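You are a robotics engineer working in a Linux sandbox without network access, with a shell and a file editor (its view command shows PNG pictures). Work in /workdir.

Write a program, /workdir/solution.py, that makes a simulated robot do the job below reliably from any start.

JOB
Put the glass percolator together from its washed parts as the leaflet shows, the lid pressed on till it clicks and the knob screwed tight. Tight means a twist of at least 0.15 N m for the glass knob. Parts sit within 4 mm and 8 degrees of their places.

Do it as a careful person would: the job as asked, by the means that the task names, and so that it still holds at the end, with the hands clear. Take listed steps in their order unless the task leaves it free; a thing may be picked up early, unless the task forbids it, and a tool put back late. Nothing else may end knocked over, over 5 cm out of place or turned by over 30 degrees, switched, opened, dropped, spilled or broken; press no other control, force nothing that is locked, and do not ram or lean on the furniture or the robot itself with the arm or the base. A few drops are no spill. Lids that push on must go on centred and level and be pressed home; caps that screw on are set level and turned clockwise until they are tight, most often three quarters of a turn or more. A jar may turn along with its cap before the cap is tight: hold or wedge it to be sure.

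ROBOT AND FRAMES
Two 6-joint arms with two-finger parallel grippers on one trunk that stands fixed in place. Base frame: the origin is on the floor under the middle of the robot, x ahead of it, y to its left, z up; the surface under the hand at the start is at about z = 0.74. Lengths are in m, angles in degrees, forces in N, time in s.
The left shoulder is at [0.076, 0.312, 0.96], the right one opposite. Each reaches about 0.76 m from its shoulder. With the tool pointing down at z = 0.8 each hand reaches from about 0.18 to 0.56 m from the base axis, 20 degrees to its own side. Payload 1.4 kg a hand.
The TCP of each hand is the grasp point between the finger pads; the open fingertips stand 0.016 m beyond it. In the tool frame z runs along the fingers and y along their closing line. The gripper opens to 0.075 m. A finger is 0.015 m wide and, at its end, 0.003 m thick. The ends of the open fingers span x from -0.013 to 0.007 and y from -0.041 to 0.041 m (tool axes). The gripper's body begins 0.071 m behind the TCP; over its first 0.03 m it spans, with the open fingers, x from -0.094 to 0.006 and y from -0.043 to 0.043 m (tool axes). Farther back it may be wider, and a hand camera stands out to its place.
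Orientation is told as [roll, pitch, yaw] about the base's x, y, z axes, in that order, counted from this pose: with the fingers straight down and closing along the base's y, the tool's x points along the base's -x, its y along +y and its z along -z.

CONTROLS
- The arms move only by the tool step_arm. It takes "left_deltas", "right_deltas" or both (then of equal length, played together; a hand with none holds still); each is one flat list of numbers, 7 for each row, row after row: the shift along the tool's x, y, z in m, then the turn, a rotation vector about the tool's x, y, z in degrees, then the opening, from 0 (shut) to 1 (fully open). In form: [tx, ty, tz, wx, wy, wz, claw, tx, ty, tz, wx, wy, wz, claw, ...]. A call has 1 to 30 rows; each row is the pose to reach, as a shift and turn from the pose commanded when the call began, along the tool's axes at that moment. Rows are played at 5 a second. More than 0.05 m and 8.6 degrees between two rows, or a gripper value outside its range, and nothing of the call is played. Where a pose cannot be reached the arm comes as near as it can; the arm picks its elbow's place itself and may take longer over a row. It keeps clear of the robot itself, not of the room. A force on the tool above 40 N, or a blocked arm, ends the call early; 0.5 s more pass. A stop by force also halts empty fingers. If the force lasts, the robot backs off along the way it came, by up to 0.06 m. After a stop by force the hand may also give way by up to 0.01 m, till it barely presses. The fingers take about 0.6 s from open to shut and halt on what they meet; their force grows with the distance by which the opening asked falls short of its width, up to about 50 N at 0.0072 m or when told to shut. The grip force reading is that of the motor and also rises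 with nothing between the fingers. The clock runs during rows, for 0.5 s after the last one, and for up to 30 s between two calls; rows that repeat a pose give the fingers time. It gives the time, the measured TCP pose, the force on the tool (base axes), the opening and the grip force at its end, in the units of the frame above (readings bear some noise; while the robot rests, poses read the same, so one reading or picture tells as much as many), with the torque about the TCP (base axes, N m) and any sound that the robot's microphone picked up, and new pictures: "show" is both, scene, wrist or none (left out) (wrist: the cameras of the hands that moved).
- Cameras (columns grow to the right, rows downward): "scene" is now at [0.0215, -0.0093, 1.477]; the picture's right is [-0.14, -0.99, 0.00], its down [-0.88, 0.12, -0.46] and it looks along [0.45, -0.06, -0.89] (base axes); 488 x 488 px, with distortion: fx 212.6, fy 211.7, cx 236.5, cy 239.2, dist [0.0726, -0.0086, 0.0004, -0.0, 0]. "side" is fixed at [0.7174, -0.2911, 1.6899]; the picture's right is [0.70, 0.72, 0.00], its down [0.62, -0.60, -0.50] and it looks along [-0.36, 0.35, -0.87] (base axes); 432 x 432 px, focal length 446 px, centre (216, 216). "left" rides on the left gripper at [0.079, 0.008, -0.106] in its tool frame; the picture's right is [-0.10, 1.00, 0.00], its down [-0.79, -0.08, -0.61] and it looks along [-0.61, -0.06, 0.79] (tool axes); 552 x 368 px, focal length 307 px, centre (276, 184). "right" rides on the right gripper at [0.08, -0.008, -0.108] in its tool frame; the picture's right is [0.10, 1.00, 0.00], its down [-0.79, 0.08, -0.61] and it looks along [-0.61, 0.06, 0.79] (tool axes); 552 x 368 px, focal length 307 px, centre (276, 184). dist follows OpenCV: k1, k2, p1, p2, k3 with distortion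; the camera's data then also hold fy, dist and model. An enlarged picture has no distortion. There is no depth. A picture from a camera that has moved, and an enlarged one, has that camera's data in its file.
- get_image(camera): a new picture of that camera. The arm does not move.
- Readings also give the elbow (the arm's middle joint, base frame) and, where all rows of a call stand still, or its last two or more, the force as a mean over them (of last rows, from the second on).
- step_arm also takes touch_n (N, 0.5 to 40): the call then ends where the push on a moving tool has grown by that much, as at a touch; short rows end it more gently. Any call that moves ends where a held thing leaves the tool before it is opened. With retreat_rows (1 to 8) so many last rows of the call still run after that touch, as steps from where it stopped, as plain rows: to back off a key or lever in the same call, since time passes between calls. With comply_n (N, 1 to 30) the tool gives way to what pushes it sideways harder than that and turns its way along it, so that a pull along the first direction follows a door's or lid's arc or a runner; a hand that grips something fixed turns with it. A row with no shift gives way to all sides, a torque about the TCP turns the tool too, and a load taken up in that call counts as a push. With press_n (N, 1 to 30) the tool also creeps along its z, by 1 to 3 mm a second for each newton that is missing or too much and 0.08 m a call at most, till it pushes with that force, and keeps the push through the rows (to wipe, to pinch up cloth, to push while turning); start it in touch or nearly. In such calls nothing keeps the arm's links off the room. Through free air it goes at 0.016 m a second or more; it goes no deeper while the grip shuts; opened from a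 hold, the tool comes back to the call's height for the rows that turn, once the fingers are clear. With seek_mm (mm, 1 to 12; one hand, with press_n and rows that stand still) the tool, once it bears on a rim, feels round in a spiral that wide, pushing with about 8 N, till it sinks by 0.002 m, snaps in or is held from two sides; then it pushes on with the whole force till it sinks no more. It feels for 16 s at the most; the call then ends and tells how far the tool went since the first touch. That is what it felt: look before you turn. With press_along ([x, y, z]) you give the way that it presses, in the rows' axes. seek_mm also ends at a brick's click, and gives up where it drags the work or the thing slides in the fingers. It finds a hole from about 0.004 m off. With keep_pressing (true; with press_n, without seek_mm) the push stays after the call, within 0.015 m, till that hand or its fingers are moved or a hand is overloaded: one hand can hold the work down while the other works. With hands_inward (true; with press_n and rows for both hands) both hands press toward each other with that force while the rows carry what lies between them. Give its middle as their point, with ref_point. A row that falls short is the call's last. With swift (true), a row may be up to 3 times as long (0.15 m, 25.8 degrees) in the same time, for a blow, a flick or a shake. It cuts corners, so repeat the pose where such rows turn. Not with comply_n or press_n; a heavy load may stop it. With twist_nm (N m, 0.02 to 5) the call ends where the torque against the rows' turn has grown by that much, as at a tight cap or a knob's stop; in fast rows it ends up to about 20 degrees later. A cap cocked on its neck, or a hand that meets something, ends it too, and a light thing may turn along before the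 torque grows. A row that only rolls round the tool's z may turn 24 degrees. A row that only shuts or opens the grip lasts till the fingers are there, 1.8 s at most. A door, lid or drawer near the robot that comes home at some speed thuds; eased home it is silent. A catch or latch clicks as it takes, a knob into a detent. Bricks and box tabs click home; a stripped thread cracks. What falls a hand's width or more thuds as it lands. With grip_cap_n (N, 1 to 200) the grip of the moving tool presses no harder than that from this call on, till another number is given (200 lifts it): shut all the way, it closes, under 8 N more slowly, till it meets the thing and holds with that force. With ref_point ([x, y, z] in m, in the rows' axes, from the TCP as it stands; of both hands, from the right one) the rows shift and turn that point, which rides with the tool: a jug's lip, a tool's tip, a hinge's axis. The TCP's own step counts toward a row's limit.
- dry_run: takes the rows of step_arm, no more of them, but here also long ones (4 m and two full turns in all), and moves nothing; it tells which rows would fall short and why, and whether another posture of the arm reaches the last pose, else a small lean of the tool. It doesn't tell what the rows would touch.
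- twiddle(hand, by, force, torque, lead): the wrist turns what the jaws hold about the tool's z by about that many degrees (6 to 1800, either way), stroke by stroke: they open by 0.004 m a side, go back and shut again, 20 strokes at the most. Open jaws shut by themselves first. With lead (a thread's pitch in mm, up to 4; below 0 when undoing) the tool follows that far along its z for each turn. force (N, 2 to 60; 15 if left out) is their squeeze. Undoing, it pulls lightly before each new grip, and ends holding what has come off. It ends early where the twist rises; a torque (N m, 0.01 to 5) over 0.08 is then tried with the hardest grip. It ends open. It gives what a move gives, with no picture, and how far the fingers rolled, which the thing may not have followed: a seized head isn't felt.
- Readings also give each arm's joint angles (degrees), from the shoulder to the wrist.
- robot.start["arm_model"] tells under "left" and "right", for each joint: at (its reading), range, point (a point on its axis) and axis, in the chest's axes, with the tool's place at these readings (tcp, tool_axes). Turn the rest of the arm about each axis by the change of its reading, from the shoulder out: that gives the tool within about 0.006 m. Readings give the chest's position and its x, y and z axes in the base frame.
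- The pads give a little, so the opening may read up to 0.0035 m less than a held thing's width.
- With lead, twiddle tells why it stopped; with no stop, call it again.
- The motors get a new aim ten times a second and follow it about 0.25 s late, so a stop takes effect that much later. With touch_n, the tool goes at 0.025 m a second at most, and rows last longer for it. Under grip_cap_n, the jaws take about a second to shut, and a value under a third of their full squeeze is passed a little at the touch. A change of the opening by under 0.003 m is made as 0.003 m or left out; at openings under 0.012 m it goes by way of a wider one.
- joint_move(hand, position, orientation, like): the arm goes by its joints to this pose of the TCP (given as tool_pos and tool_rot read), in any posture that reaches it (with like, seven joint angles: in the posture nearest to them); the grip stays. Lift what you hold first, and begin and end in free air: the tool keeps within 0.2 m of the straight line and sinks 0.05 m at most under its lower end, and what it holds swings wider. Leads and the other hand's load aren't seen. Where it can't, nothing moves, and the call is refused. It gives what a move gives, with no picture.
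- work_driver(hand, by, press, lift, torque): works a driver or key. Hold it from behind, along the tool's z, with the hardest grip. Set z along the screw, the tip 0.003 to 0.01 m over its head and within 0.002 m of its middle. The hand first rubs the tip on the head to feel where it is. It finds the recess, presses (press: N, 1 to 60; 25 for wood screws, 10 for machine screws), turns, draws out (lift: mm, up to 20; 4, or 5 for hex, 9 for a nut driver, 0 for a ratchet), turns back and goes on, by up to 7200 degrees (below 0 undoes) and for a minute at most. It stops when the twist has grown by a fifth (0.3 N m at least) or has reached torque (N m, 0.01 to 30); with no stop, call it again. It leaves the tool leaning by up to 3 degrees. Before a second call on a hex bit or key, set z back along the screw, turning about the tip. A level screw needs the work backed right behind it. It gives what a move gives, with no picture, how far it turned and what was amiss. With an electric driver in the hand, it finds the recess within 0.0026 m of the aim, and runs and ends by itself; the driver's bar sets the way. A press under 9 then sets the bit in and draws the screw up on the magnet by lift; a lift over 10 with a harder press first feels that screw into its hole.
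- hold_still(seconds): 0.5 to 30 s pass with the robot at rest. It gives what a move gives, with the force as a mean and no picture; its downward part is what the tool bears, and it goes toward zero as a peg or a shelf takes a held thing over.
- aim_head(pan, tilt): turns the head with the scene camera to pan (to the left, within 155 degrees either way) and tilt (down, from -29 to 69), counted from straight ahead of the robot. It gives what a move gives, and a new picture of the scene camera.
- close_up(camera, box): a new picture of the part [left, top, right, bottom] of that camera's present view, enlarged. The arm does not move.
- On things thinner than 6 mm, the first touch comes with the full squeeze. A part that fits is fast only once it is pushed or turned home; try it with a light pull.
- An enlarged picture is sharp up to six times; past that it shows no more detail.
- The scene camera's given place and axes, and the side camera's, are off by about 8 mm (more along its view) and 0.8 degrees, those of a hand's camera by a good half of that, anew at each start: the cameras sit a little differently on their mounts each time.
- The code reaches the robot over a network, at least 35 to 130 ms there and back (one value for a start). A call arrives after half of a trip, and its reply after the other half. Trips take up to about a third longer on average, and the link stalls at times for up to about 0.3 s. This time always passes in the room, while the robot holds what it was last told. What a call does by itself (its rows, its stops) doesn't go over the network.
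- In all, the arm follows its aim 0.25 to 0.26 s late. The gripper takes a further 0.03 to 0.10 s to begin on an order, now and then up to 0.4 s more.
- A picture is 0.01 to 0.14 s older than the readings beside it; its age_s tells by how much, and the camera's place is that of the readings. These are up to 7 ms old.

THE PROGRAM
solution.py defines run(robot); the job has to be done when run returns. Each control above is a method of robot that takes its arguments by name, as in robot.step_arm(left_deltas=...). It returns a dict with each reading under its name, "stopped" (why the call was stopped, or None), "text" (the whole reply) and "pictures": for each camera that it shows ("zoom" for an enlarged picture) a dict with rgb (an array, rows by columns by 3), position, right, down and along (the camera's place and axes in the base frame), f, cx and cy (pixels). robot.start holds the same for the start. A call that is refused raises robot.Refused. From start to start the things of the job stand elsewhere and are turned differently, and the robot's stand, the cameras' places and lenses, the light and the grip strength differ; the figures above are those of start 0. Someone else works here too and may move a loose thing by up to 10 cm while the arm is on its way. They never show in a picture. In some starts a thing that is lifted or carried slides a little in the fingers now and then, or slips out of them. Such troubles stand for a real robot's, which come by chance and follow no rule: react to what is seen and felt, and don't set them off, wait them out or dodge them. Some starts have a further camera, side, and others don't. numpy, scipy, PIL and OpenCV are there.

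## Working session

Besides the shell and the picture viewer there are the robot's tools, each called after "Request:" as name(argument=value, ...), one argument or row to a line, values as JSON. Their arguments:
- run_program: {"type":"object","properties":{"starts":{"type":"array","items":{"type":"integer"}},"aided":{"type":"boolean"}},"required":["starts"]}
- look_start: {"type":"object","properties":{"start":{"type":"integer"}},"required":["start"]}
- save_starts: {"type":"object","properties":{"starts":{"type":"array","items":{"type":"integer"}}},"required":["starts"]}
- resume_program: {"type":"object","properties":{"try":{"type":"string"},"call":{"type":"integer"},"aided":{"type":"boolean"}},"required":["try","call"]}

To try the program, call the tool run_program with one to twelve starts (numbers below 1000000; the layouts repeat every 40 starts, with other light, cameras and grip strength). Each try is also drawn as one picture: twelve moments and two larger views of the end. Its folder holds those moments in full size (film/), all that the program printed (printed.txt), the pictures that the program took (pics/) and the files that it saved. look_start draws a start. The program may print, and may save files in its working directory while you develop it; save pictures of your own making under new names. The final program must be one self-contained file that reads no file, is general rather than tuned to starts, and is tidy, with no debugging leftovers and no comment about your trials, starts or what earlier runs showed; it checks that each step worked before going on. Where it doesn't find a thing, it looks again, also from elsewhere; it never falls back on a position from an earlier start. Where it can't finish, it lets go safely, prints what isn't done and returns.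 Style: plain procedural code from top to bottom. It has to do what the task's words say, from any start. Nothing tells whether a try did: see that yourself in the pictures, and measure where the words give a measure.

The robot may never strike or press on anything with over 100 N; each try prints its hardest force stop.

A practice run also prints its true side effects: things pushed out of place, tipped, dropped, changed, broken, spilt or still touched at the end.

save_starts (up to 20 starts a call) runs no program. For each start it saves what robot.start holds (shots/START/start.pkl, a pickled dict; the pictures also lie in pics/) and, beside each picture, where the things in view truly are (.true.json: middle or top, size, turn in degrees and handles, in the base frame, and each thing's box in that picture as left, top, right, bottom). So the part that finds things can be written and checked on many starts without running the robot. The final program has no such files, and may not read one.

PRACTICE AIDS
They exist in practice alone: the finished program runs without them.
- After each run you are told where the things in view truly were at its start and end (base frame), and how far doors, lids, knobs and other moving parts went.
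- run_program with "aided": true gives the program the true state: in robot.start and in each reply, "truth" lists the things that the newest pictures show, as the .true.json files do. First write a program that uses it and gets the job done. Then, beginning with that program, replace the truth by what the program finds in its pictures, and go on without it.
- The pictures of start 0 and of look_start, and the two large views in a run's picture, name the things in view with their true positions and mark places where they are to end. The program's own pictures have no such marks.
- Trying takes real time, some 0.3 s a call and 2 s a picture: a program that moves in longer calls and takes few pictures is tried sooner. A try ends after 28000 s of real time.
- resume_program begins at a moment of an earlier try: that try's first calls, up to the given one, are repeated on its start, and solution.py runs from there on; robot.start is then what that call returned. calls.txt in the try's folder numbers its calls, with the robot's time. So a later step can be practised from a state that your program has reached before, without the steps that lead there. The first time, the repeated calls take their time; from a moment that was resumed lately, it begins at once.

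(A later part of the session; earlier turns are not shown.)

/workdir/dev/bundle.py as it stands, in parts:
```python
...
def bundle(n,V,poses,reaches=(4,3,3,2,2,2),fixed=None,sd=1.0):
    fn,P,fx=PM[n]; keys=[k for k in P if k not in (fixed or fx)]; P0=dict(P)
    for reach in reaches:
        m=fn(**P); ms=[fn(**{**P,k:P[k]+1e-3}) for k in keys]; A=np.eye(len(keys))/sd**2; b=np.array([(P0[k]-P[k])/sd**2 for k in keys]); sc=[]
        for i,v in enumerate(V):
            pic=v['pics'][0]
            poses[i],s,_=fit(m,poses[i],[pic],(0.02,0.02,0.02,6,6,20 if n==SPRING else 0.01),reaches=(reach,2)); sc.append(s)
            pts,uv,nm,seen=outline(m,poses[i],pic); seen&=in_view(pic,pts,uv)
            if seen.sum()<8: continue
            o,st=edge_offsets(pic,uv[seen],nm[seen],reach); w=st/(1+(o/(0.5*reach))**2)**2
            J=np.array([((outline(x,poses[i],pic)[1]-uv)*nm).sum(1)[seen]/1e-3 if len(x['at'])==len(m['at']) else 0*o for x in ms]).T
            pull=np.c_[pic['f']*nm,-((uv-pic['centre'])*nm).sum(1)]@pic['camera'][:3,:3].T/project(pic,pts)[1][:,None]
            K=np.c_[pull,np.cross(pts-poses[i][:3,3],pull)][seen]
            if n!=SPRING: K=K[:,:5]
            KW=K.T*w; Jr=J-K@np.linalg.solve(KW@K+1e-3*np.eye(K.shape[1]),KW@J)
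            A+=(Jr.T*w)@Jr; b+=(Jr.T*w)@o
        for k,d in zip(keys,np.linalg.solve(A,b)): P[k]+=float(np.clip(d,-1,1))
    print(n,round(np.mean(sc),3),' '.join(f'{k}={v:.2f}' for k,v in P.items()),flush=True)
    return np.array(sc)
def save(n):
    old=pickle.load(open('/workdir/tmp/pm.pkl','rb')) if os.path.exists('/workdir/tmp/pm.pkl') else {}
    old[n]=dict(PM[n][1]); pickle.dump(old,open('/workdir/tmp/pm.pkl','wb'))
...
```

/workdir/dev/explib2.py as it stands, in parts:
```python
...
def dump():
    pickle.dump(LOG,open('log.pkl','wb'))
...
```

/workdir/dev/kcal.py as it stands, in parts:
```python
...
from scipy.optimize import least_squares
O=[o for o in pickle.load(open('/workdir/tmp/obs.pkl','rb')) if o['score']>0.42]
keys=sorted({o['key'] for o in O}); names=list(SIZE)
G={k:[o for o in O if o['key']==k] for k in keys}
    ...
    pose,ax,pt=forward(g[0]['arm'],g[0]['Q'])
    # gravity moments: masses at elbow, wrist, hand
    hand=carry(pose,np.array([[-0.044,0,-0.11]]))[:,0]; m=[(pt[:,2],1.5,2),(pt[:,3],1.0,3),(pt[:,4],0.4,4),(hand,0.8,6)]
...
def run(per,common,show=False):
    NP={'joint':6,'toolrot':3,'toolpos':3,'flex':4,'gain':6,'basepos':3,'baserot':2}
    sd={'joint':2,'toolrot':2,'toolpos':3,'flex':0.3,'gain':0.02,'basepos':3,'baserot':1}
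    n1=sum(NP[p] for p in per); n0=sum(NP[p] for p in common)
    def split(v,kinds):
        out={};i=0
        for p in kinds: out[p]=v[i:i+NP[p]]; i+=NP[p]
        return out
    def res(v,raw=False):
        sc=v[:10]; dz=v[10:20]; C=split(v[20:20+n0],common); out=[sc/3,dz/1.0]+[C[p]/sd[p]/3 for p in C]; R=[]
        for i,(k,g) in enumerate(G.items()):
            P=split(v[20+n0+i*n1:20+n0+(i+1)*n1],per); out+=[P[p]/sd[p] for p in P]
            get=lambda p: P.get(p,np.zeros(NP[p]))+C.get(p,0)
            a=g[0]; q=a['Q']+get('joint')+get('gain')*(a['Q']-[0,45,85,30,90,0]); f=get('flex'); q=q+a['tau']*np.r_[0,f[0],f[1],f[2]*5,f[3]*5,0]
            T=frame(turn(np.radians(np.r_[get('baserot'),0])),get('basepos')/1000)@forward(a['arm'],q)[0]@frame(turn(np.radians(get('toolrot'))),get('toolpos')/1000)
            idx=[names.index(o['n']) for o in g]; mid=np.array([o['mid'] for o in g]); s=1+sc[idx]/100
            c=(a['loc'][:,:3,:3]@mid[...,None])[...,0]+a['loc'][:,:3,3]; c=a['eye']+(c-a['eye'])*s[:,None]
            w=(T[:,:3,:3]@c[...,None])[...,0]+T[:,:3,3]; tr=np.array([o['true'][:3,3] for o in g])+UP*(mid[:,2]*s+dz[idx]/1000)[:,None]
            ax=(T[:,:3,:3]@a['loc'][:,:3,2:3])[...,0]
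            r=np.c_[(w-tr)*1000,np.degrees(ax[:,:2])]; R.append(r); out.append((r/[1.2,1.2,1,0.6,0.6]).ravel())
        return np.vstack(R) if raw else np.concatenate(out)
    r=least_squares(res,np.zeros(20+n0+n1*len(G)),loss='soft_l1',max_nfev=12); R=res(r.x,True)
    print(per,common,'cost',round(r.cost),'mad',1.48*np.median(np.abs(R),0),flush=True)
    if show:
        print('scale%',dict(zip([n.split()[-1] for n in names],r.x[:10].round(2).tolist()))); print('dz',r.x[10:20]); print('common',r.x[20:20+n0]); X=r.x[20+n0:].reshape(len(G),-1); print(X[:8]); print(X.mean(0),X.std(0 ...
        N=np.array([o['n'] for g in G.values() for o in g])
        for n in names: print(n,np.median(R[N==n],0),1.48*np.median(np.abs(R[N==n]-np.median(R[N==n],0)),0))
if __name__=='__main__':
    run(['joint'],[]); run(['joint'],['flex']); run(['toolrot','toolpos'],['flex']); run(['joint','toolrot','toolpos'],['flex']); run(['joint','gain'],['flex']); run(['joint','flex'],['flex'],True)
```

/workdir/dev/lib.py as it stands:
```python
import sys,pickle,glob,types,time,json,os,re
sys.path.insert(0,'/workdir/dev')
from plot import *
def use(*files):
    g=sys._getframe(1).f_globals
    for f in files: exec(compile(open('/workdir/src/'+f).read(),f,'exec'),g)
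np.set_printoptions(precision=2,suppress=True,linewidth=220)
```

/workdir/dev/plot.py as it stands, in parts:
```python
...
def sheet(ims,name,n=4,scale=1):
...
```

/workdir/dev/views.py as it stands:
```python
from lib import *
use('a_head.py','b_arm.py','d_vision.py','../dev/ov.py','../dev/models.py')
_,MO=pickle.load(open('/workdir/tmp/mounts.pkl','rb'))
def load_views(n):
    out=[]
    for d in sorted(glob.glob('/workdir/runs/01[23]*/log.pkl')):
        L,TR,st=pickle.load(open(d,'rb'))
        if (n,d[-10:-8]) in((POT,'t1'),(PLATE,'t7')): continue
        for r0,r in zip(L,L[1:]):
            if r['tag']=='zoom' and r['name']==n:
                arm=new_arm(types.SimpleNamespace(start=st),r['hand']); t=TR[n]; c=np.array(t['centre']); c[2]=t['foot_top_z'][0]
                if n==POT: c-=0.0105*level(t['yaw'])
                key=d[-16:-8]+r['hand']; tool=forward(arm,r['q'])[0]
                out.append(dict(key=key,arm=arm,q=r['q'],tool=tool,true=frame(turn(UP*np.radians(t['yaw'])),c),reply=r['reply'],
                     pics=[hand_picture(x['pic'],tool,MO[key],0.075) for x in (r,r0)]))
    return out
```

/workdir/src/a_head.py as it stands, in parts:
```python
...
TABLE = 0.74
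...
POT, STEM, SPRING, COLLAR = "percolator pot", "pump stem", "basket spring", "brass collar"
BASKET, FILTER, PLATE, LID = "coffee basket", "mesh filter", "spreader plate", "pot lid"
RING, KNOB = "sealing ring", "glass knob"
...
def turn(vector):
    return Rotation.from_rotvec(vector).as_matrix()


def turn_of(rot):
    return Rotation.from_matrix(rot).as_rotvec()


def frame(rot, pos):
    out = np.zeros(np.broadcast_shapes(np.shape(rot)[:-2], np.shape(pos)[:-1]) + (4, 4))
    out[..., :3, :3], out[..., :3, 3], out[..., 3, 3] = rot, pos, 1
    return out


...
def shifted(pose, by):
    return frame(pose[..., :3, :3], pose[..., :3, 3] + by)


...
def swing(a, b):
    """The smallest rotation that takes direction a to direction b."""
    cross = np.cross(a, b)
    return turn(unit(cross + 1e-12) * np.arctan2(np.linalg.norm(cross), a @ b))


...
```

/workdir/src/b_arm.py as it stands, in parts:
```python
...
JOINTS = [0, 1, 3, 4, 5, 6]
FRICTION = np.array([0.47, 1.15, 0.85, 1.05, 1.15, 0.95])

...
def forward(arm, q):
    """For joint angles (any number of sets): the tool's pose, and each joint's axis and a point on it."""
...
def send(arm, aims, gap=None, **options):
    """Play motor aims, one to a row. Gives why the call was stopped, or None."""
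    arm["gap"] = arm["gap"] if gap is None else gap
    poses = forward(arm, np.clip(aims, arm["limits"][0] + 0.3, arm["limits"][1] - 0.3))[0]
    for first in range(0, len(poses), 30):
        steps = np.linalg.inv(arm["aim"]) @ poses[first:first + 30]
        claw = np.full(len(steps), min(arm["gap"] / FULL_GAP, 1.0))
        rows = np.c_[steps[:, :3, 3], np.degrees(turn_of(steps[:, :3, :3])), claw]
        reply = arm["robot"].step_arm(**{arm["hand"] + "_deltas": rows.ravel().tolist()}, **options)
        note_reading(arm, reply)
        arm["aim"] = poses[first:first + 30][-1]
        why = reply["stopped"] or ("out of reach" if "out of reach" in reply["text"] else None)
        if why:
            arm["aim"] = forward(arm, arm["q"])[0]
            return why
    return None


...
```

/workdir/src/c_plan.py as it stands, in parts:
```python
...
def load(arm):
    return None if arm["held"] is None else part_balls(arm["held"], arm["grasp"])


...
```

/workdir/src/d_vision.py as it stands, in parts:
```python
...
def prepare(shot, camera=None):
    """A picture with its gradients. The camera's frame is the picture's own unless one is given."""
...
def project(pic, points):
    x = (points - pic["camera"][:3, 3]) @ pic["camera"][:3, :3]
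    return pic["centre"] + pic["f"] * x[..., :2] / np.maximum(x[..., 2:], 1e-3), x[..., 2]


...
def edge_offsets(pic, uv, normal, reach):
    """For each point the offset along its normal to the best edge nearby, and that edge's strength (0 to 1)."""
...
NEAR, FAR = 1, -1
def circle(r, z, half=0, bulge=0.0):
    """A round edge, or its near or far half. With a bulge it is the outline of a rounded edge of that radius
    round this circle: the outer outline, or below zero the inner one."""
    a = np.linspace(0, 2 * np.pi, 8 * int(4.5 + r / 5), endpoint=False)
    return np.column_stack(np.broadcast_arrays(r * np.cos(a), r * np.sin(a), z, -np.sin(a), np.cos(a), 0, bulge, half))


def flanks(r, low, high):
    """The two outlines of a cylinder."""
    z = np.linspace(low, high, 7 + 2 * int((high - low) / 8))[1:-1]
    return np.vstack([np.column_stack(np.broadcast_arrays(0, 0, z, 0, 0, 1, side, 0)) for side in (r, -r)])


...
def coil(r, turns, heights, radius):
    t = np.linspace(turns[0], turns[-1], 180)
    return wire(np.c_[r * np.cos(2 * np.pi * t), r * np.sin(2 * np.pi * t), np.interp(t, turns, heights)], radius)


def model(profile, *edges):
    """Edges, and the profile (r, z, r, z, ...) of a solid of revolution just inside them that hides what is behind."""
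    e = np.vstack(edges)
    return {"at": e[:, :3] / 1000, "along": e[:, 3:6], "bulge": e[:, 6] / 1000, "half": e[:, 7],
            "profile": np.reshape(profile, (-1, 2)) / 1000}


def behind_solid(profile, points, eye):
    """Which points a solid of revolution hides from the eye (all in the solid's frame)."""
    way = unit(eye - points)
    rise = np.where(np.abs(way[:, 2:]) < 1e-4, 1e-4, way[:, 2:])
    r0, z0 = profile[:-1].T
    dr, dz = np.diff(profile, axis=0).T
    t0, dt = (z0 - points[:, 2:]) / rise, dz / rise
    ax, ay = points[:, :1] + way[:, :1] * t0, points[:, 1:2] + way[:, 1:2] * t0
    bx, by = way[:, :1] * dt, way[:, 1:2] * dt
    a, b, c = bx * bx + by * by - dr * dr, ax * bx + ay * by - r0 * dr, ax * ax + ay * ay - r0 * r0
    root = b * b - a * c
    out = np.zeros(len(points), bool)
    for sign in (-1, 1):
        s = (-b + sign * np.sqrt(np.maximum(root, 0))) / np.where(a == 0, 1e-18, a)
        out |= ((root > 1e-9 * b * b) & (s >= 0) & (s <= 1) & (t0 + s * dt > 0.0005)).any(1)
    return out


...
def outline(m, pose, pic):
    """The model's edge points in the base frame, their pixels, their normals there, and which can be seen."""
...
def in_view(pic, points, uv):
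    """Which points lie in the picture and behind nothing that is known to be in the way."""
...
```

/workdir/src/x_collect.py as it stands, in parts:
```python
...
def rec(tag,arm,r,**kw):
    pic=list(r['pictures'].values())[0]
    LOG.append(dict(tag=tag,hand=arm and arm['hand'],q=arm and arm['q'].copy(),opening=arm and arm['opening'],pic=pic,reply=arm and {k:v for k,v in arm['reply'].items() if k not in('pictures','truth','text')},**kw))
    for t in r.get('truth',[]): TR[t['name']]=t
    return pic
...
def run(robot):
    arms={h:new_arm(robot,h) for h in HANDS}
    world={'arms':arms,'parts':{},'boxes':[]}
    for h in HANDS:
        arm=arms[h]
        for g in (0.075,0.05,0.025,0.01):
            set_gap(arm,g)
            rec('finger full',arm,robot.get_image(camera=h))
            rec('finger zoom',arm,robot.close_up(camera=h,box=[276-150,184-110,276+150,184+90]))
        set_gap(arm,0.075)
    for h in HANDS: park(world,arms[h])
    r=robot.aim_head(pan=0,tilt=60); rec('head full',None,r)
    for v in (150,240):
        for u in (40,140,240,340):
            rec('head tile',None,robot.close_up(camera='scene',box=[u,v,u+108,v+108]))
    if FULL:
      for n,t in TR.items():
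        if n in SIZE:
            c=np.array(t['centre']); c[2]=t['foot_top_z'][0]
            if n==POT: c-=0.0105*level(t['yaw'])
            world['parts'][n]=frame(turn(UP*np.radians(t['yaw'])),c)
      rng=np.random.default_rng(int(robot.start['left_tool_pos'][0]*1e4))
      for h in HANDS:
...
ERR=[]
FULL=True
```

```bash
cd /workdir; python3 - <<'E'
s=open('dev/kcal.py').read()
s=s.replace("r=least_squares(res,np.zeros(20+n0+n1*len(G)),loss='soft_l1',max_nfev=12); R=res(r.x,True)","""x=np.zeros(20+n0+n1*len(G))
    for it in range(2):
        f=res(x); J=np.array([(res(x+1e-4*e)-f)/1e-4 for e in np.eye(len(x))]).T; d=np.linalg.lstsq(J,-f,rcond=None)[0]
        for k in range(10):
            w=1/(1+((f+J@d)/2)**2); d=np.linalg.solve((J.T*w)@J,-(J.T*w)@f)
        x=x+d
    r=types.SimpleNamespace(x=x,cost=np.log1p((res(x)/2)**2).sum()*2); R=res(r.x,True)""")
s=s.replace("'basepos':3,'baserot':2}","'basepos':3,'baserot':2,'play':6}").replace("'baserot':1}","'baserot':1,'play':0.3}")
s=s.replace("f=get('flex');","q=q-get('play')*a['way']; f=get('flex');")
s=s.replace("    # gravity moments","""    a0=g[0]['arm']; F=np.array([np.r_[o['F'][o['arm']['hand']+'_contact_force'],o['F'][o['arm']['hand']+'_torque']] for o in g])
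    g[0]['way']=np.sign(np.diff(np.vstack([g[0]['Q'][:1]*0+[75*(1 if 'left' in k else -1)*a0['axis'][0,2],0,90,80,90,0],g[0]['Q']]),axis=0))
    # gravity moments""")
s=s.replace("O=[o for o in pickle.load(open('/workdir/tmp/obs.pkl','rb')) if o['score']>0.42]","""O=pickle.load(open('/workdir/tmp/obs.pkl','rb'))
order={}
for d in glob.glob('/workdir/runs/01[23]*/log.pkl'):
    for i,r in enumerate(pickle.load(open(d,'rb'))[0]):
        if r['tag']=='zoom': order[tuple(r['q'])]=i
O=sorted([o for o in O if o['score']>0.38],key=lambda o:order[tuple(o['q'])])""")
s=s[:s.index("if __name__")]+"""if __name__=='__main__':
    run(['joint'],[]); run(['joint'],['flex']); run(['joint'],['flex','play']); run(['joint','toolrot','toolpos'],['flex','play']); run(['joint','gain'],['flex','play']); run(['joint','basepos','baserot'],['flex','play']); run(['joint'],['flex','play','gain','toolpos','basepos'],True)
"""
open('dev/kcal.py','w').write(s)
E
time python3 dev/kcal.py
```

```text
['joint'] [] cost 1220 mad [1.48 3.82 1.93 0.61 0.48]
['joint'] ['flex'] cost 1179 mad [1.6  3.58 1.91 0.55 0.45]
['joint'] ['flex', 'play'] cost 1172 mad [1.57 3.53 1.93 0.55 0.44]
['joint', 'toolrot', 'toolpos'] ['flex', 'play'] cost 1030 mad [1.12 3.13 1.34 0.34 0.44]
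['joint', 'gain'] ['flex', 'play'] cost 711 mad [1.35 1.18 1.24 0.44 0.44]
['joint', 'basepos', 'baserot'] ['flex', 'play'] cost 356 mad [0.61 0.74 0.36 0.27 0.24]
['joint'] ['flex', 'play', 'gain', 'toolpos', 'basepos'] cost 923 mad [1.31 1.83 1.64 0.48 0.44]
scale% {'pot': -1.89, 'stem': -2.64, 'spring': -8.19, 'collar': -3.18, 'basket': -4.38, 'filter': -4.75, 'plate': -5.86, 'lid': -4.15, 'ring': -4.62, 'knob': -3.95}
dz [ 2.73  0.98 -0.46 -0.52  0.38 -0.9  -0.24  0.13  0.71 -2.64]
common [-0.01  0.26  0.3   0.49  0.02 -0.01  0.02  0.05 -0.01  0.15 -0.    0.01  0.    0.02  0.01 -0.   -1.64  0.36  6.61  8.17  0.05  1.77]
[[-0.54  1.43 -1.83  1.88  0.14 -2.03]
 [ 0.21 -2.09  3.06 -3.98 -0.01 -3.05]
 [ 0.23 -0.68  0.95 -2.13 -0.77  0.04]
 [ 2.13 -2.02  3.15 -5.11  1.46 -1.05]
 [-0.09  0.59 -0.62 -0.02 -1.05 -1.61]
 [ 0.52 -0.55  1.11 -2.28  0.17 -0.85]
 [ 0.48  0.59 -0.48 -0.11  0.94 -3.57]
 [-0.65  0.48 -0.4   0.18 -1.94 -2.79]]
[ 0.37  0.17  0.01 -0.84  0.32 -1.61] [0.69 1.1  1.51 1.92 1.02 2.36]
percolator pot [-0.02 -0.04  0.18  0.06  0.11] [1.5  2.81 1.5  0.25 0.39]
pump stem [0.2  0.62 0.17 0.23 0.01] [0.94 2.51 2.38 0.39 0.55]
basket spring [-0.44  0.17  0.18  0.44 -0.02] [2.06 1.74 2.12 0.42 0.51]
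brass collar [-0.11  0.08 -0.12  1.07 -0.13] [0.55 0.96 1.6  0.44 0.45]
coffee basket [ 0.13 -0.08 -0.39  0.15  0.1 ] [1.03 1.69 1.78 0.29 0.34]
mesh filter [ 0.61 -0.11 -0.04  0.13  0.23] [1.36 2.51 2.29 0.25 0.42]
spreader plate [ 0.31  0.37  0.11 -0.34 -0.01] [0.94 1.83 1.42 0.53 0.17]
pot lid [-0.62 -0.48  0.06  0.16  0.39] [1.58 1.62 1.23 0.41 0.43]
sealing ring [-0.02 -0.54  0.06 -0.02 -0.08] [1.12 1.32 1.72 0.54 0.28]
glass knob [-0.62  0.1  -0.05  0.25  0.09] [1.57 1.69 1.01 0.51 0.62]
real	0m11.573s
user	0m13.222s
sys	0m0.156s
```

```bash
cd /workdir; python3 - <<'E'
s=open('dev/kcal.py').read()
s=s.replace("'basepos':3,'baserot':1,","'basepos':15,'baserot':1,").replace("print(X[:8])","print(X)")
s=s[:s.index("if __name__")]+"""if __name__=='__main__':
    print(keys); run(['joint','basepos'],['flex','play']); run(['joint','basepos','baserot'],['flex','play']);  run(['joint','basepos','toolrot','toolpos'],['flex','play']); run(['joint','basepos','flex'],['flex','play']);run(['joint','basepos','gain'],['flex','play']); run(['joint','basepos'],['flex','play','toolpos','toolrot'],True)
"""
open('dev/kcal.py','w').write(s)
E
time python3 dev/kcal.py
```

```text
['2_start4left', '2_start4right', '3_start1left', '3_start1right', '3_start5left', '3_start5right', '3_start7left', '3_start7right', '3_start9left', '3_start9right', '_start14left', '_start14right', '_start18left', '_start18right']
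['joint', 'basepos'] ['flex', 'play'] cost 481 mad [0.56 0.69 1.25 0.35 0.4 ]
['joint', 'basepos', 'baserot'] ['flex', 'play'] cost 289 mad [0.6  0.74 0.35 0.25 0.23]
['joint', 'basepos', 'toolrot', 'toolpos'] ['flex', 'play'] cost 450 mad [0.55 0.72 1.12 0.31 0.41]
['joint', 'basepos', 'flex'] ['flex', 'play'] cost 449 mad [0.6  0.69 1.05 0.35 0.41]
['joint', 'basepos', 'gain'] ['flex', 'play'] cost 426 mad [0.57 0.7  0.96 0.36 0.4 ]
['joint', 'basepos'] ['flex', 'play', 'toolpos', 'toolrot'] cost 474 mad [0.62 0.71 1.22 0.33 0.39]
scale% {'pot': 0.14, 'stem': -1.68, 'spring': -5.95, 'collar': -1.0, 'basket': -1.99, 'filter': -1.78, 'plate': -3.84, 'lid': -2.12, 'ring': -2.48, 'knob': -1.91}
dz [ 1.13  2.56 -0.14 -0.36  0.04 -1.65 -0.35  0.02  0.83 -0.98]
common [ 0.04  0.22  0.12  0.22  0.02 -0.02  0.01  0.03  0.    0.04  0.19 -0.71  4.26  0.13 -0.17 -0.98]
[[ 0.1  -0.81 -0.58  3.81  0.22 -3.4  18.96 -0.81 -2.7 ]
 [ 0.01 -0.98 -0.93 -1.33 -0.32 -2.43 -5.8   1.28 -1.42]
 [ 0.04 -0.28 -0.58 -0.86 -0.6  -0.99  0.98  2.06  2.64]
 [ 0.65 -0.75 -0.15 -3.36  1.4   0.   -8.62  0.17  2.77]
 [ 0.06 -0.55 -0.91  1.56 -1.17 -2.7   8.95  2.97 -2.16]
 [-0.08  0.08  0.62 -2.09 -0.05  0.23  3.93  1.12  6.91]
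 [ 0.49 -1.18  0.48  1.31  1.08 -4.46 13.57 -2.68 -0.43]
 [-0.38 -0.7  -0.35  1.7  -2.33 -1.5  11.64 -3.39 -0.31]
 [-0.1  -0.86 -0.68  4.01  0.69  0.34 18.32 -0.94 -3.82]
 [ 0.24 -0.74 -0.99  1.51  1.65 -0.48  5.86  4.66 -2.2 ]
 [ 0.31 -0.   -0.37  1.06  1.19  1.   10.77 -0.26  2.83]
 [ 0.71 -0.56 -0.19  0.21  1.47 -5.7   6.6   4.5   0.07]
 [ 0.04 -0.53 -1.21  2.03  0.98 -1.45  8.28 -4.07 -1.53]
 [ 0.24 -1.05 -0.    1.69 -0.2  -2.18 12.74  1.47 -1.59]]
[ 0.17 -0.64 -0.42  0.8   0.29 -1.69  7.58  0.43 -0.07] [0.29 0.35 0.52 2.02 1.1  1.86 7.74 2.6  2.79]
percolator pot [ 0.11 -0.23  0.11  0.   -0.06] [0.69 1.8  1.12 0.16 0.36]
pump stem [ 0.25 -0.15 -0.01  0.09 -0.03] [0.52 0.56 1.77 0.28 0.92]
basket spring [-0.01  0.2  -0.02  0.63 -0.07] [0.27 0.82 1.95 0.31 0.28]
brass collar [-0.16 -0.08 -0.01  1.22 -0.2 ] [0.55 0.69 1.15 0.52 0.49]
coffee basket [-0.22  0.24 -0.09  0.11  0.14] [0.38 0.6  1.7  0.2  0.18]
mesh filter [-0.2  -0.02 -0.07  0.06  0.39] [0.39 0.56 2.07 0.26 0.24]
spreader plate [ 0.17  0.16 -0.04 -0.1  -0.05] [0.43 0.65 0.63 0.32 0.25]
pot lid [-0.13 -0.03 -0.05  0.16  0.2 ] [0.73 0.6  1.11 0.17 0.28]
sealing ring [ 0.1   0.18 -0.02  0.1  -0.07] [0.63 0.62 1.   0.26 0.22]
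glass knob [-0.31 -0.12  0.01  0.24  0.18] [0.85 0.68 0.66 0.48 0.58]
real	0m13.329s
user	0m14.883s
sys	0m0.124s
```

```bash
cd /workdir; python3 - <<'E'
s=open('dev/kcal.py').read()
s=s.replace("out=[sc/3,dz/1.0]","out=[sc/np.array([3,1,5,3,.3,.3,1,.3,.3,.3]),dz/np.array([5,1,1,1,.3,.3,1,.3,1,.3])]").replace("'baserot':1,","'baserot':2,").replace("r/[1.2,1.2,1,0.6,0.6]","r/[.7,.7,.4,0.35,0.35]")
s=s.replace("        N=np.array(","""        print('tcp err'); E=[]
        for x,g in zip(X,G.values()):
            a=g[0]; f=r.x[20:24]; T=frame(turn(np.radians(np.r_[x[9:11],0])),x[6:9]/1000)@forward(a['arm'],a['Q']+x[:6]+a['tau']*np.r_[0,f[0],f[1],f[2]*5,f[3]*5,0])[0]; E.append((T-forward(a['arm'],a['Q'])[0])[:,:3,3]*1000)
        print(np.vstack(E).mean(0),np.vstack(E).std(0),np.mean([e.std(0) for e in E],0),'tau',np.vstack([g[0]['tau'] for g in G.values()]).mean(0))
        N=np.array(""").replace("print(X); ","")
s=s[:s.index("if __name__")]+"""if __name__=='__main__':
    B=['joint','basepos','baserot']
    run(B,[]);run(B,['flex']);run(B,['flex','play']);run(B+['flex'],['flex','play']);run(B+['toolrot','toolpos'],['flex','play']);  run(B,['flex','play','toolpos','toolrot'],True)
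"""
open('dev/kcal.py','w').write(s)
E
time python3 dev/kcal.py
```

```text
['joint', 'basepos', 'baserot'] [] cost 694 mad [0.6  0.72 0.26 0.33 0.25]
['joint', 'basepos', 'baserot'] ['flex'] cost 642 mad [0.59 0.66 0.29 0.23 0.2 ]
['joint', 'basepos', 'baserot'] ['flex', 'play'] cost 631 mad [0.58 0.68 0.28 0.22 0.21]
['joint', 'basepos', 'baserot', 'flex'] ['flex', 'play'] cost 605 mad [0.5  0.65 0.26 0.28 0.2 ]
['joint', 'basepos', 'baserot', 'toolrot', 'toolpos'] ['flex', 'play'] cost 599 mad [0.5  0.63 0.25 0.25 0.21]
['joint', 'basepos', 'baserot'] ['flex', 'play', 'toolpos', 'toolrot'] cost 624 mad [0.58 0.69 0.27 0.22 0.22]
scale% {'pot': 1.57, 'stem': -0.02, 'spring': -4.08, 'collar': 0.89, 'basket': -0.13, 'filter': -0.24, 'plate': -1.78, 'lid': -0.27, 'ring': -0.41, 'knob': -0.13}
dz [ 0.39  0.78  0.51 -0.17  0.17 -0.06  0.24 -0.08 -0.12 -0.1 ]
common [ 0.04  0.04  0.09  0.08  0.03  0.01  0.   -0.   -0.01 -0.03  1.29 -0.89  0.12  0.05  0.15 -1.01]
[-0.    0.32 -0.1   1.11 -0.03 -1.36 21.19 -0.25 -3.95 -0.03 -0.98] [ 0.28  0.3   0.31  1.87  1.14  1.7  10.44  3.25  1.69  0.11  0.4 ]
tcp err
[ 0.78  2.22 -3.69] [3.16 5.81 3.92] [2.07 3.27 2.84] tau [ 0.   10.58  5.44  0.56  0.01 -0.  ]
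percolator pot [-0.44 -0.26  0.02 -0.15 -0.05] [0.74 2.21 0.14 0.18 0.21]
pump stem [-0.11 -0.3   0.04 -0.1   0.22] [0.54 0.65 0.5  0.18 0.35]
basket spring [-0.14  0.1  -0.08  0.41  0.13] [0.46 0.71 0.59 0.27 0.63]
brass collar [-0.05 -0.03 -0.01  1.05 -0.16] [0.7  0.5  0.45 0.52 0.87]
coffee basket [-0.05  0.16  0.02 -0.04  0.03] [0.19 0.77 0.19 0.2  0.11]
mesh filter [ 0.11  0.18 -0.04 -0.2   0.01] [0.27 0.59 0.15 0.12 0.09]
spreader plate [ 0.49  0.17  0.01 -0.18 -0.01] [0.34 0.83 0.35 0.22 0.13]
pot lid [-0.12 -0.05 -0.02  0.06  0.03] [0.48 0.35 0.18 0.08 0.11]
sealing ring [ 0.03  0.06  0.    0.   -0.02] [0.28 0.63 0.22 0.13 0.13]
glass knob [-0.21 -0.12  0.04  0.05  0.07] [0.82 0.52 0.41 0.4  0.51]
real	0m13.595s
user	0m15.219s
sys	0m0.108s
```

```bash
cd /workdir; python3 - <<'E'
s=open('dev/kcal.py').read()
s=s.replace("            idx=[names","            a['T']=T\n            idx=[names").replace("    if show:\n","    if show:\n        pickle.dump({tuple(o['q']):o['tool']@np.linalg.inv(T) for g in G.values() for o,T in zip(g,g[0]['T'])},open('/workdir/tmp/corr.pkl','wb'))\n        P=[(o,x) for o,x in zip([o for g in G.values() for o in g],R) if o['n']==POT]; print('pot axis',np.median([x[:2]@o['true'][:2,:2] for o,x in P],0))\n")
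s=s[:s.index("if __name__")]+"""if __name__=='__main__':
    run(['joint','basepos','baserot'],['flex'],True)
"""
open('dev/kcal.py','w').write(s)
E
python3 dev/kcal.py | grep -E "pot axis|scale|dz"
cat > dev/b4.py <<'E'
from bundle import *
C=pickle.load(open('/workdir/tmp/corr.pkl','rb')); O={tuple(o['q']):o for o in pickle.load(open('/workdir/tmp/obs.pkl','rb'))}
def bundle2(n,V,scale,shift=0):
    fn,P,fx=PM[n]; keys=[k for k in P if k not in ('N','t1','rs') or (k=='t1' and n!=SPRING)]
    for k in keys: P[k]*=scale
    P0=dict(P); poses=[]; pri=[]
    for v in V:
        o=O[tuple(v['q'])]; eye=o['cam'][:3,3]; p=o['meas']; poses.append(frame(p[:3,:3],eye+(p[:3,3]-eye)*scale))
        t=C[tuple(v['q'])]@shifted(v['true'],v['true'][:3,0]*shift); pri.append(frame(swing(p[:3,2],t[:3,2])@p[:3,:3],t[:3,3]))
    sl=np.array([0.0008,0.0008,0.0004,0.2,0.2,20 if n==SPRING else 0.01]); S=np.diag(1/np.r_[sl[:3],np.radians(sl[3:])]**2)
    for it in range(10):
        m=fn(**P); ms=[fn(**{**P,k:P[k]+1e-3}) for k in keys]; A=np.eye(len(keys)); b=np.array([(P0[k]-P[k]) for k in keys]); sc=[]; E=[]
        for i,v in enumerate(V):
            pic=v['pics'][0]
            poses[i],s,_=fit(m,poses[i],[pic],sl,pri[i],reaches=(3,2,2)); sc.append(s)
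            off=np.r_[poses[i][:3,3]-pri[i][:3,3],turn_of(poses[i][:3,:3]@pri[i][:3,:3].T)]; E.append(off)
            pts,uv,nm,seen=outline(m,poses[i],pic); seen&=in_view(pic,pts,uv)
            if seen.sum()<8 or np.abs(off[:3]).max()>0.004: continue
            o,st=edge_offsets(pic,uv[seen],nm[seen],2); w=0.5*st/(1+(o/0.8)**2)**2
            J=np.array([((outline(x,poses[i],pic)[1]-uv)*nm).sum(1)[seen]/1e-3 if len(x['at'])==len(m['at']) else 0*o for x in ms]).T
            pull=np.c_[pic['f']*nm,-((uv-pic['centre'])*nm).sum(1)]@pic['camera'][:3,:3].T/project(pic,pts)[1][:,None]
            K=np.c_[pull,np.cross(pts-poses[i][:3,3],pull)][seen]; H=np.linalg.inv((K.T*w)@K+S); B=(J.T*w)@K
            A+=(J.T*w)@J-B@H@B.T; b+=(J.T*w)@o-B@H@((K.T*w)@o-S@off)
        for k,d in zip(keys,np.linalg.solve(A,b)): P[k]+=float(np.clip(d,-.5,.5))
    E=np.array(E); print(n,round(np.mean(sc),3),' '.join(f'{k}={v:.2f}' for k,v in P.items()),'|',np.median(E[:,:3],0)*1000,np.degrees(np.median(E[:,3:5],0)),flush=True)
for n,s in ((POT,1.018),(STEM,1),(SPRING,0.961),(COLLAR,1.011),(BASKET,1),(FILTER,1),(PLATE,0.984),(LID,1),(RING,0.998),(KNOB,1)):
    V=[v for v in load_views(n) if tuple(v['q']) in C and not(n==SPRING and 'start1l' in v['key'])]
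    bundle2(n,V,s,float(sys.argv[1])/1000 if n==POT else 0); save(n)
E
cp tmp/pm.pkl tmp/pm0.pkl
```

```text
pot axis [-1.33 -0.09]
scale% {'pot': 1.09, 'stem': -0.4, 'spring': -4.56, 'collar': 0.44, 'basket': -0.51, 'filter': -0.64, 'plate': -2.27, 'lid': -0.67, 'ring': -0.87, 'knob': -0.48}
dz [ 0.9   1.11  0.59 -0.15  0.2  -0.09  0.33 -0.05 -0.13 -0.16]
```

```bash
cd /workdir; sed -i "s/run(\['joint','basepos','baserot'\],\['flex'\],True)/run(['joint','basepos','baserot'],['flex','toolpos'],True)/" dev/kcal.py; python3 dev/kcal.py | grep -E "pot axis|scale|dz|common"; python3 dev/b4.py -1.3
```

```text
pot axis [-1.42 -0.13]
scale% {'pot': 1.51, 'stem': -0.06, 'spring': -4.15, 'collar': 0.83, 'basket': -0.13, 'filter': -0.26, 'plate': -1.87, 'lid': -0.28, 'ring': -0.46, 'knob': -0.14}
dz [ 0.46  0.84  0.58 -0.11  0.2  -0.08  0.31 -0.08 -0.08 -0.13]
common [ 0.04  0.04  0.11  0.18  1.03 -0.12  0.96]
percolator pot 0.633 R=44.61 z=131.99 ri=41.89 zi=131.17 rb=45.83 z1=117.88 z0=104.56 rw=44.96 rc=44.11 z2=117.72 z3=103.65 | [-0.23 -0.32 -0.03] [ 0.02 -0.06]
pump stem 0.603 R=27.90 t=3.91 t0=4.26 r=3.88 H=142.12 zc=140.45 rt=2.19 rf=7.52 zf=57.29 | [-0.07 -0.06  0.01] [-0.03  0.04]
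basket spring 0.507 r=5.82 w=0.65 N=6.03 t1=0.72 z1=1.02 z2=17.52 zb=0.95 | [ 0.06 -0.03 -0.01] [-0.01 -0.  ]
brass collar 0.752 R=9.88 H=9.13 p=1.02 rh=5.43 q=0.14 rf=4.58 zf=7.98 rn=9.90 zn=8.40 | [-0.09 -0.1   0.02] [0.01 0.  ]
coffee basket 0.76 R=29.93 H=35.90 ri=27.86 rt=6.18 Ht=35.85 rh=4.52 p=1.38 | [-0.13 -0.02  0.01] [-0.01 -0.02]
mesh filter 0.922 R=26.40 t=1.57 H=19.30 rb=10.36 p=0.71 rh=7.03 zh=19.72 rf=7.10 zf=19.52 zb=1.84 t0=1.39 | [ 0.04  0.14 -0.01] [-0.01 -0.  ]
spreader plate 0.74 R=29.47 t=1.83 H=15.45 rb=8.83 p=1.96 rh=4.55 zh=14.91 rf=4.54 zf=14.90 rn=8.17 zn=15.00 | [ 0.48  0.53 -0.  ] [ 0.01 -0.02]
pot lid 0.763 R=45.86 z1=9.87 z0=7.02 rn=14.00 H=31.86 ri=11.85 zb=18.17 rs=41.00 | [-0.07 -0.12 -0.03] [-0.01  0.02]
sealing ring 0.882 R=19.90 ri=15.56 H=3.34 p=0.85 q=0.80 | [-0.02 -0.    0.01] [0. 0.]
glass knob 0.579 R=19.02 z1=17.62 r2=17.07 z2=22.98 r3=9.97 H=28.03 p=0.30 | [-0.23 -0.03  0.01] [-0.01  0.  ]
```

```bash
cd /workdir; python3 - <<'E'
s=open('src/d_vision.py').read()
s=s.replace('''def behind_solid(''','''MODELS = {
    POT: model([45.6, 106, 45.6, 116], circle(44.61, 132), circle(41.89, 131.2), circle(45.83, 117.9, NEAR),
               circle(45.83, 104.6, NEAR), circle(44.11, 117.7, FAR), circle(44.11, 103.7, FAR), flanks(44.96, 8, 100)),
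    STEM: model([0, 0.3, 27.5, 0.3, 27.5, 3.6, 7, 13, 3.6, 13, 3.6, 55.6, 7.2, 55.6, 7.2, 57, 3.6, 57, 3.6, 140.2, 2, 141.9, 0, 141.9],
                circle(27.9, 3.9, FAR), circle(27.9, 4.25, NEAR), flanks(3.88, 16, 54), flanks(3.88, 60, 139),
                circle(3.88, 140.45), circle(2.19, 142.1), circle(7.52, 57.3)),
    SPRING: model([], coil(5.82, [0, 0.72, 5.3, 6.02], [0.8, 0.85, 17.35, 17.4], 0.63)),
    COLLAR: model([4.8, 0.3, 9.3, 0.3, 9.3, 8.6, 5.6, 8.6, 4.8, 0.3], circle(8.86, 8.11, FAR, 1.02), circle(8.86, 1.02, NEAR, 1.02),
                  flanks(9.88, 1, 8), circle(5.43, 9.1, NEAR), circle(4.58, 7.98, FAR), circle(9.9, 8.4, NEAR)),
    BASKET: model([5, 0.3, 29, 0.3, 29.5, 2, 29.5, 35.6, 28.2, 35.6, 28.2, 2, 5.9, 2, 5.9, 35.5, 5, 35.5, 5, 0.3],
                  circle(29.93, 35.9), circle(27.86, 35.9), circle(28.55, 1.38, NEAR, 1.38), flanks(29.93, 2, 34),
                  circle(6.18, 35.85), circle(4.52, 35.85), flanks(6.18, 10, 34)),
    FILTER: model([7.5, 0.3, 26, 0.3, 26, 1.2, 10, 1.2, 10, 18.6, 7.5, 18.6, 7.5, 0.3],
                  circle(26.4, 1.57, FAR), circle(26.4, 1.39, NEAR), circle(9.65, 18.6, FAR, 0.71), flanks(10.36, 3, 19),
                  circle(7.03, 19.72, NEAR), circle(7.1, 19.52, FAR), circle(10.36, 1.84, NEAR)),
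    PLATE: model([5, 0.3, 29, 0.3, 29, 1.5, 8.4, 1.5, 8.4, 13.5, 7.5, 14.5, 5, 14.5, 5, 0.3],
                 circle(29.47, 1.83), circle(6.87, 13.5, FAR, 1.96), flanks(8.83, 3, 14), circle(4.55, 14.9),
                 circle(8.17, 15, NEAR), circle(8.83, 1.83, NEAR)),
    LID: model([40, 0.3, 40, 7.3, 45.5, 7.3, 45.5, 9.6, 19, 17.9, 13.7, 17.9, 13.7, 31.5, 12.2, 31.5, 12.2, 15],
               circle(45.86, 9.87), circle(45.86, 7.02, NEAR), circle(14, 31.86), circle(11.85, 31.86),
               flanks(14, 20, 31), circle(14, 18.17, NEAR)),
    RING: model([16.1, 0.6, 19.4, 0.6, 19.4, 2.7, 16.1, 2.7, 16.1, 0.6], circle(19.05, 2.49, FAR, 0.85),
                circle(19.05, 0.85, NEAR, 0.85), circle(16.36, 2.54, NEAR, -0.8), circle(16.36, 0.8, FAR, -0.8)),
    KNOB: model([0, 0.3, 18.6, 0.3, 18.6, 17.4, 16.8, 22.7, 10, 27.6, 0, 27.6], circle(19.02, 17.62), circle(17.07, 22.98),
                circle(9.97, 28.03), circle(18.72, 0.3, NEAR, 0.3), flanks(19.02, 1, 17)),
}


def behind_solid(''')
open('src/d_vision.py','w').write(s)
s=open('src/b_arm.py').read()
s=s.replace('''    poses = forward(arm, np.clip(aims, arm["limits"][0] + 0.3, arm["limits"][1] - 0.3))[0]
''','''    aims = np.clip(aims, arm["limits"][0] + 0.3, arm["limits"][1] - 0.3)
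    poses = [arm["aim"]]
    for pose in forward(arm, aims)[0]:
        shift, spin = pose[:3, 3] - poses[-1][:3, 3], turn_of(pose[:3, :3] @ poses[-1][:3, :3].T)
        count = int(max(np.linalg.norm(shift) / 0.045, np.degrees(np.linalg.norm(spin)) / 8)) + 1
        poses += [frame(turn(-spin * k / count) @ pose[:3, :3], pose[:3, 3] - shift * k / count) for k in range(count)][::-1]
    poses = np.array(poses[1:])
''')
s=s.replace("FRICTION = np.array([0.47, 1.15, 0.85, 1.05, 1.15, 0.95])","FRICTION = np.array([0.52, 1.6, 1.0, 1.3, 1.15, 0.92])")
open('src/b_arm.py','w').write(s)
s=open('src/x_collect.py').read().replace("FULL=True","FULL=False").replace("for g in (0.075,0.05,0.025,0.01):","for g in (0.075,0.025):").replace("rec('finger full',arm,robot.get_image(camera=h))","pass")
s=s.replace("""    for v in (150,240):
        for u in (40,140,240,340):
            rec('head tile',None,robot.close_up(camera='scene',box=[u,v,u+108,v+108]))""","""    for v in (130,220):
        for u in (14,104,194,284,374):
            rec('head tile',None,robot.close_up(camera='scene',box=[u,v,u+100,v+100]))""")
open('src/x_survey.py','w').write(s)
E
dev/build.sh a_head.py b_arm.py c_plan.py x_survey.py
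cat > dev/o1.py <<'E'
from lib import *
use('a_head.py','d_vision.py')
L,TR,st=pickle.load(open('/workdir/runs/013_start5/log.pkl','rb'))
full=[r['pic'] for r in L if r['tag']=='head full'][0]; print({k:v for k,v in full.items() if k!='rgb'})
tiles=[r['pic'] for r in L if r['tag']=='head tile']
eye=np.array(full['position']); S=1300; W,H=int(1.4*S),int(0.8*S)
uu,vv=np.meshgrid(np.arange(W),np.arange(H)); P=np.dstack([0.9-vv/S,0.7-uu/S,0*uu+TABLE]); out=np.zeros((H,W,3),np.uint8)
for t in tiles:
    p=prepare(t); uv=project(p,P)[0].astype(np.float32); ok=((uv>1)&(uv<486)).all(2); out[ok]=cv2.remap(t['rgb'],uv,None,cv2.INTER_CUBIC)[ok]
sheet([out],'/workdir/tmp/a.png',1)
E
python3 dev/o1.py
```

```text
{'position': array([ 0.03, -0.  ,  1.48]), 'right': array([-0., -1.,  0.]), 'down': array([-0.87,  0.  , -0.5 ]), 'along': array([ 0.5 , -0.  , -0.87]), 'f': 210.5, 'cx': 236.5, 'cy': 239.2, 'fy': 209.7, 'dist': array([ 0.07, -0.01,  0.  , -0.  ,  0.  ]), 'model': 'radial', 'age_s': 0.096}
```

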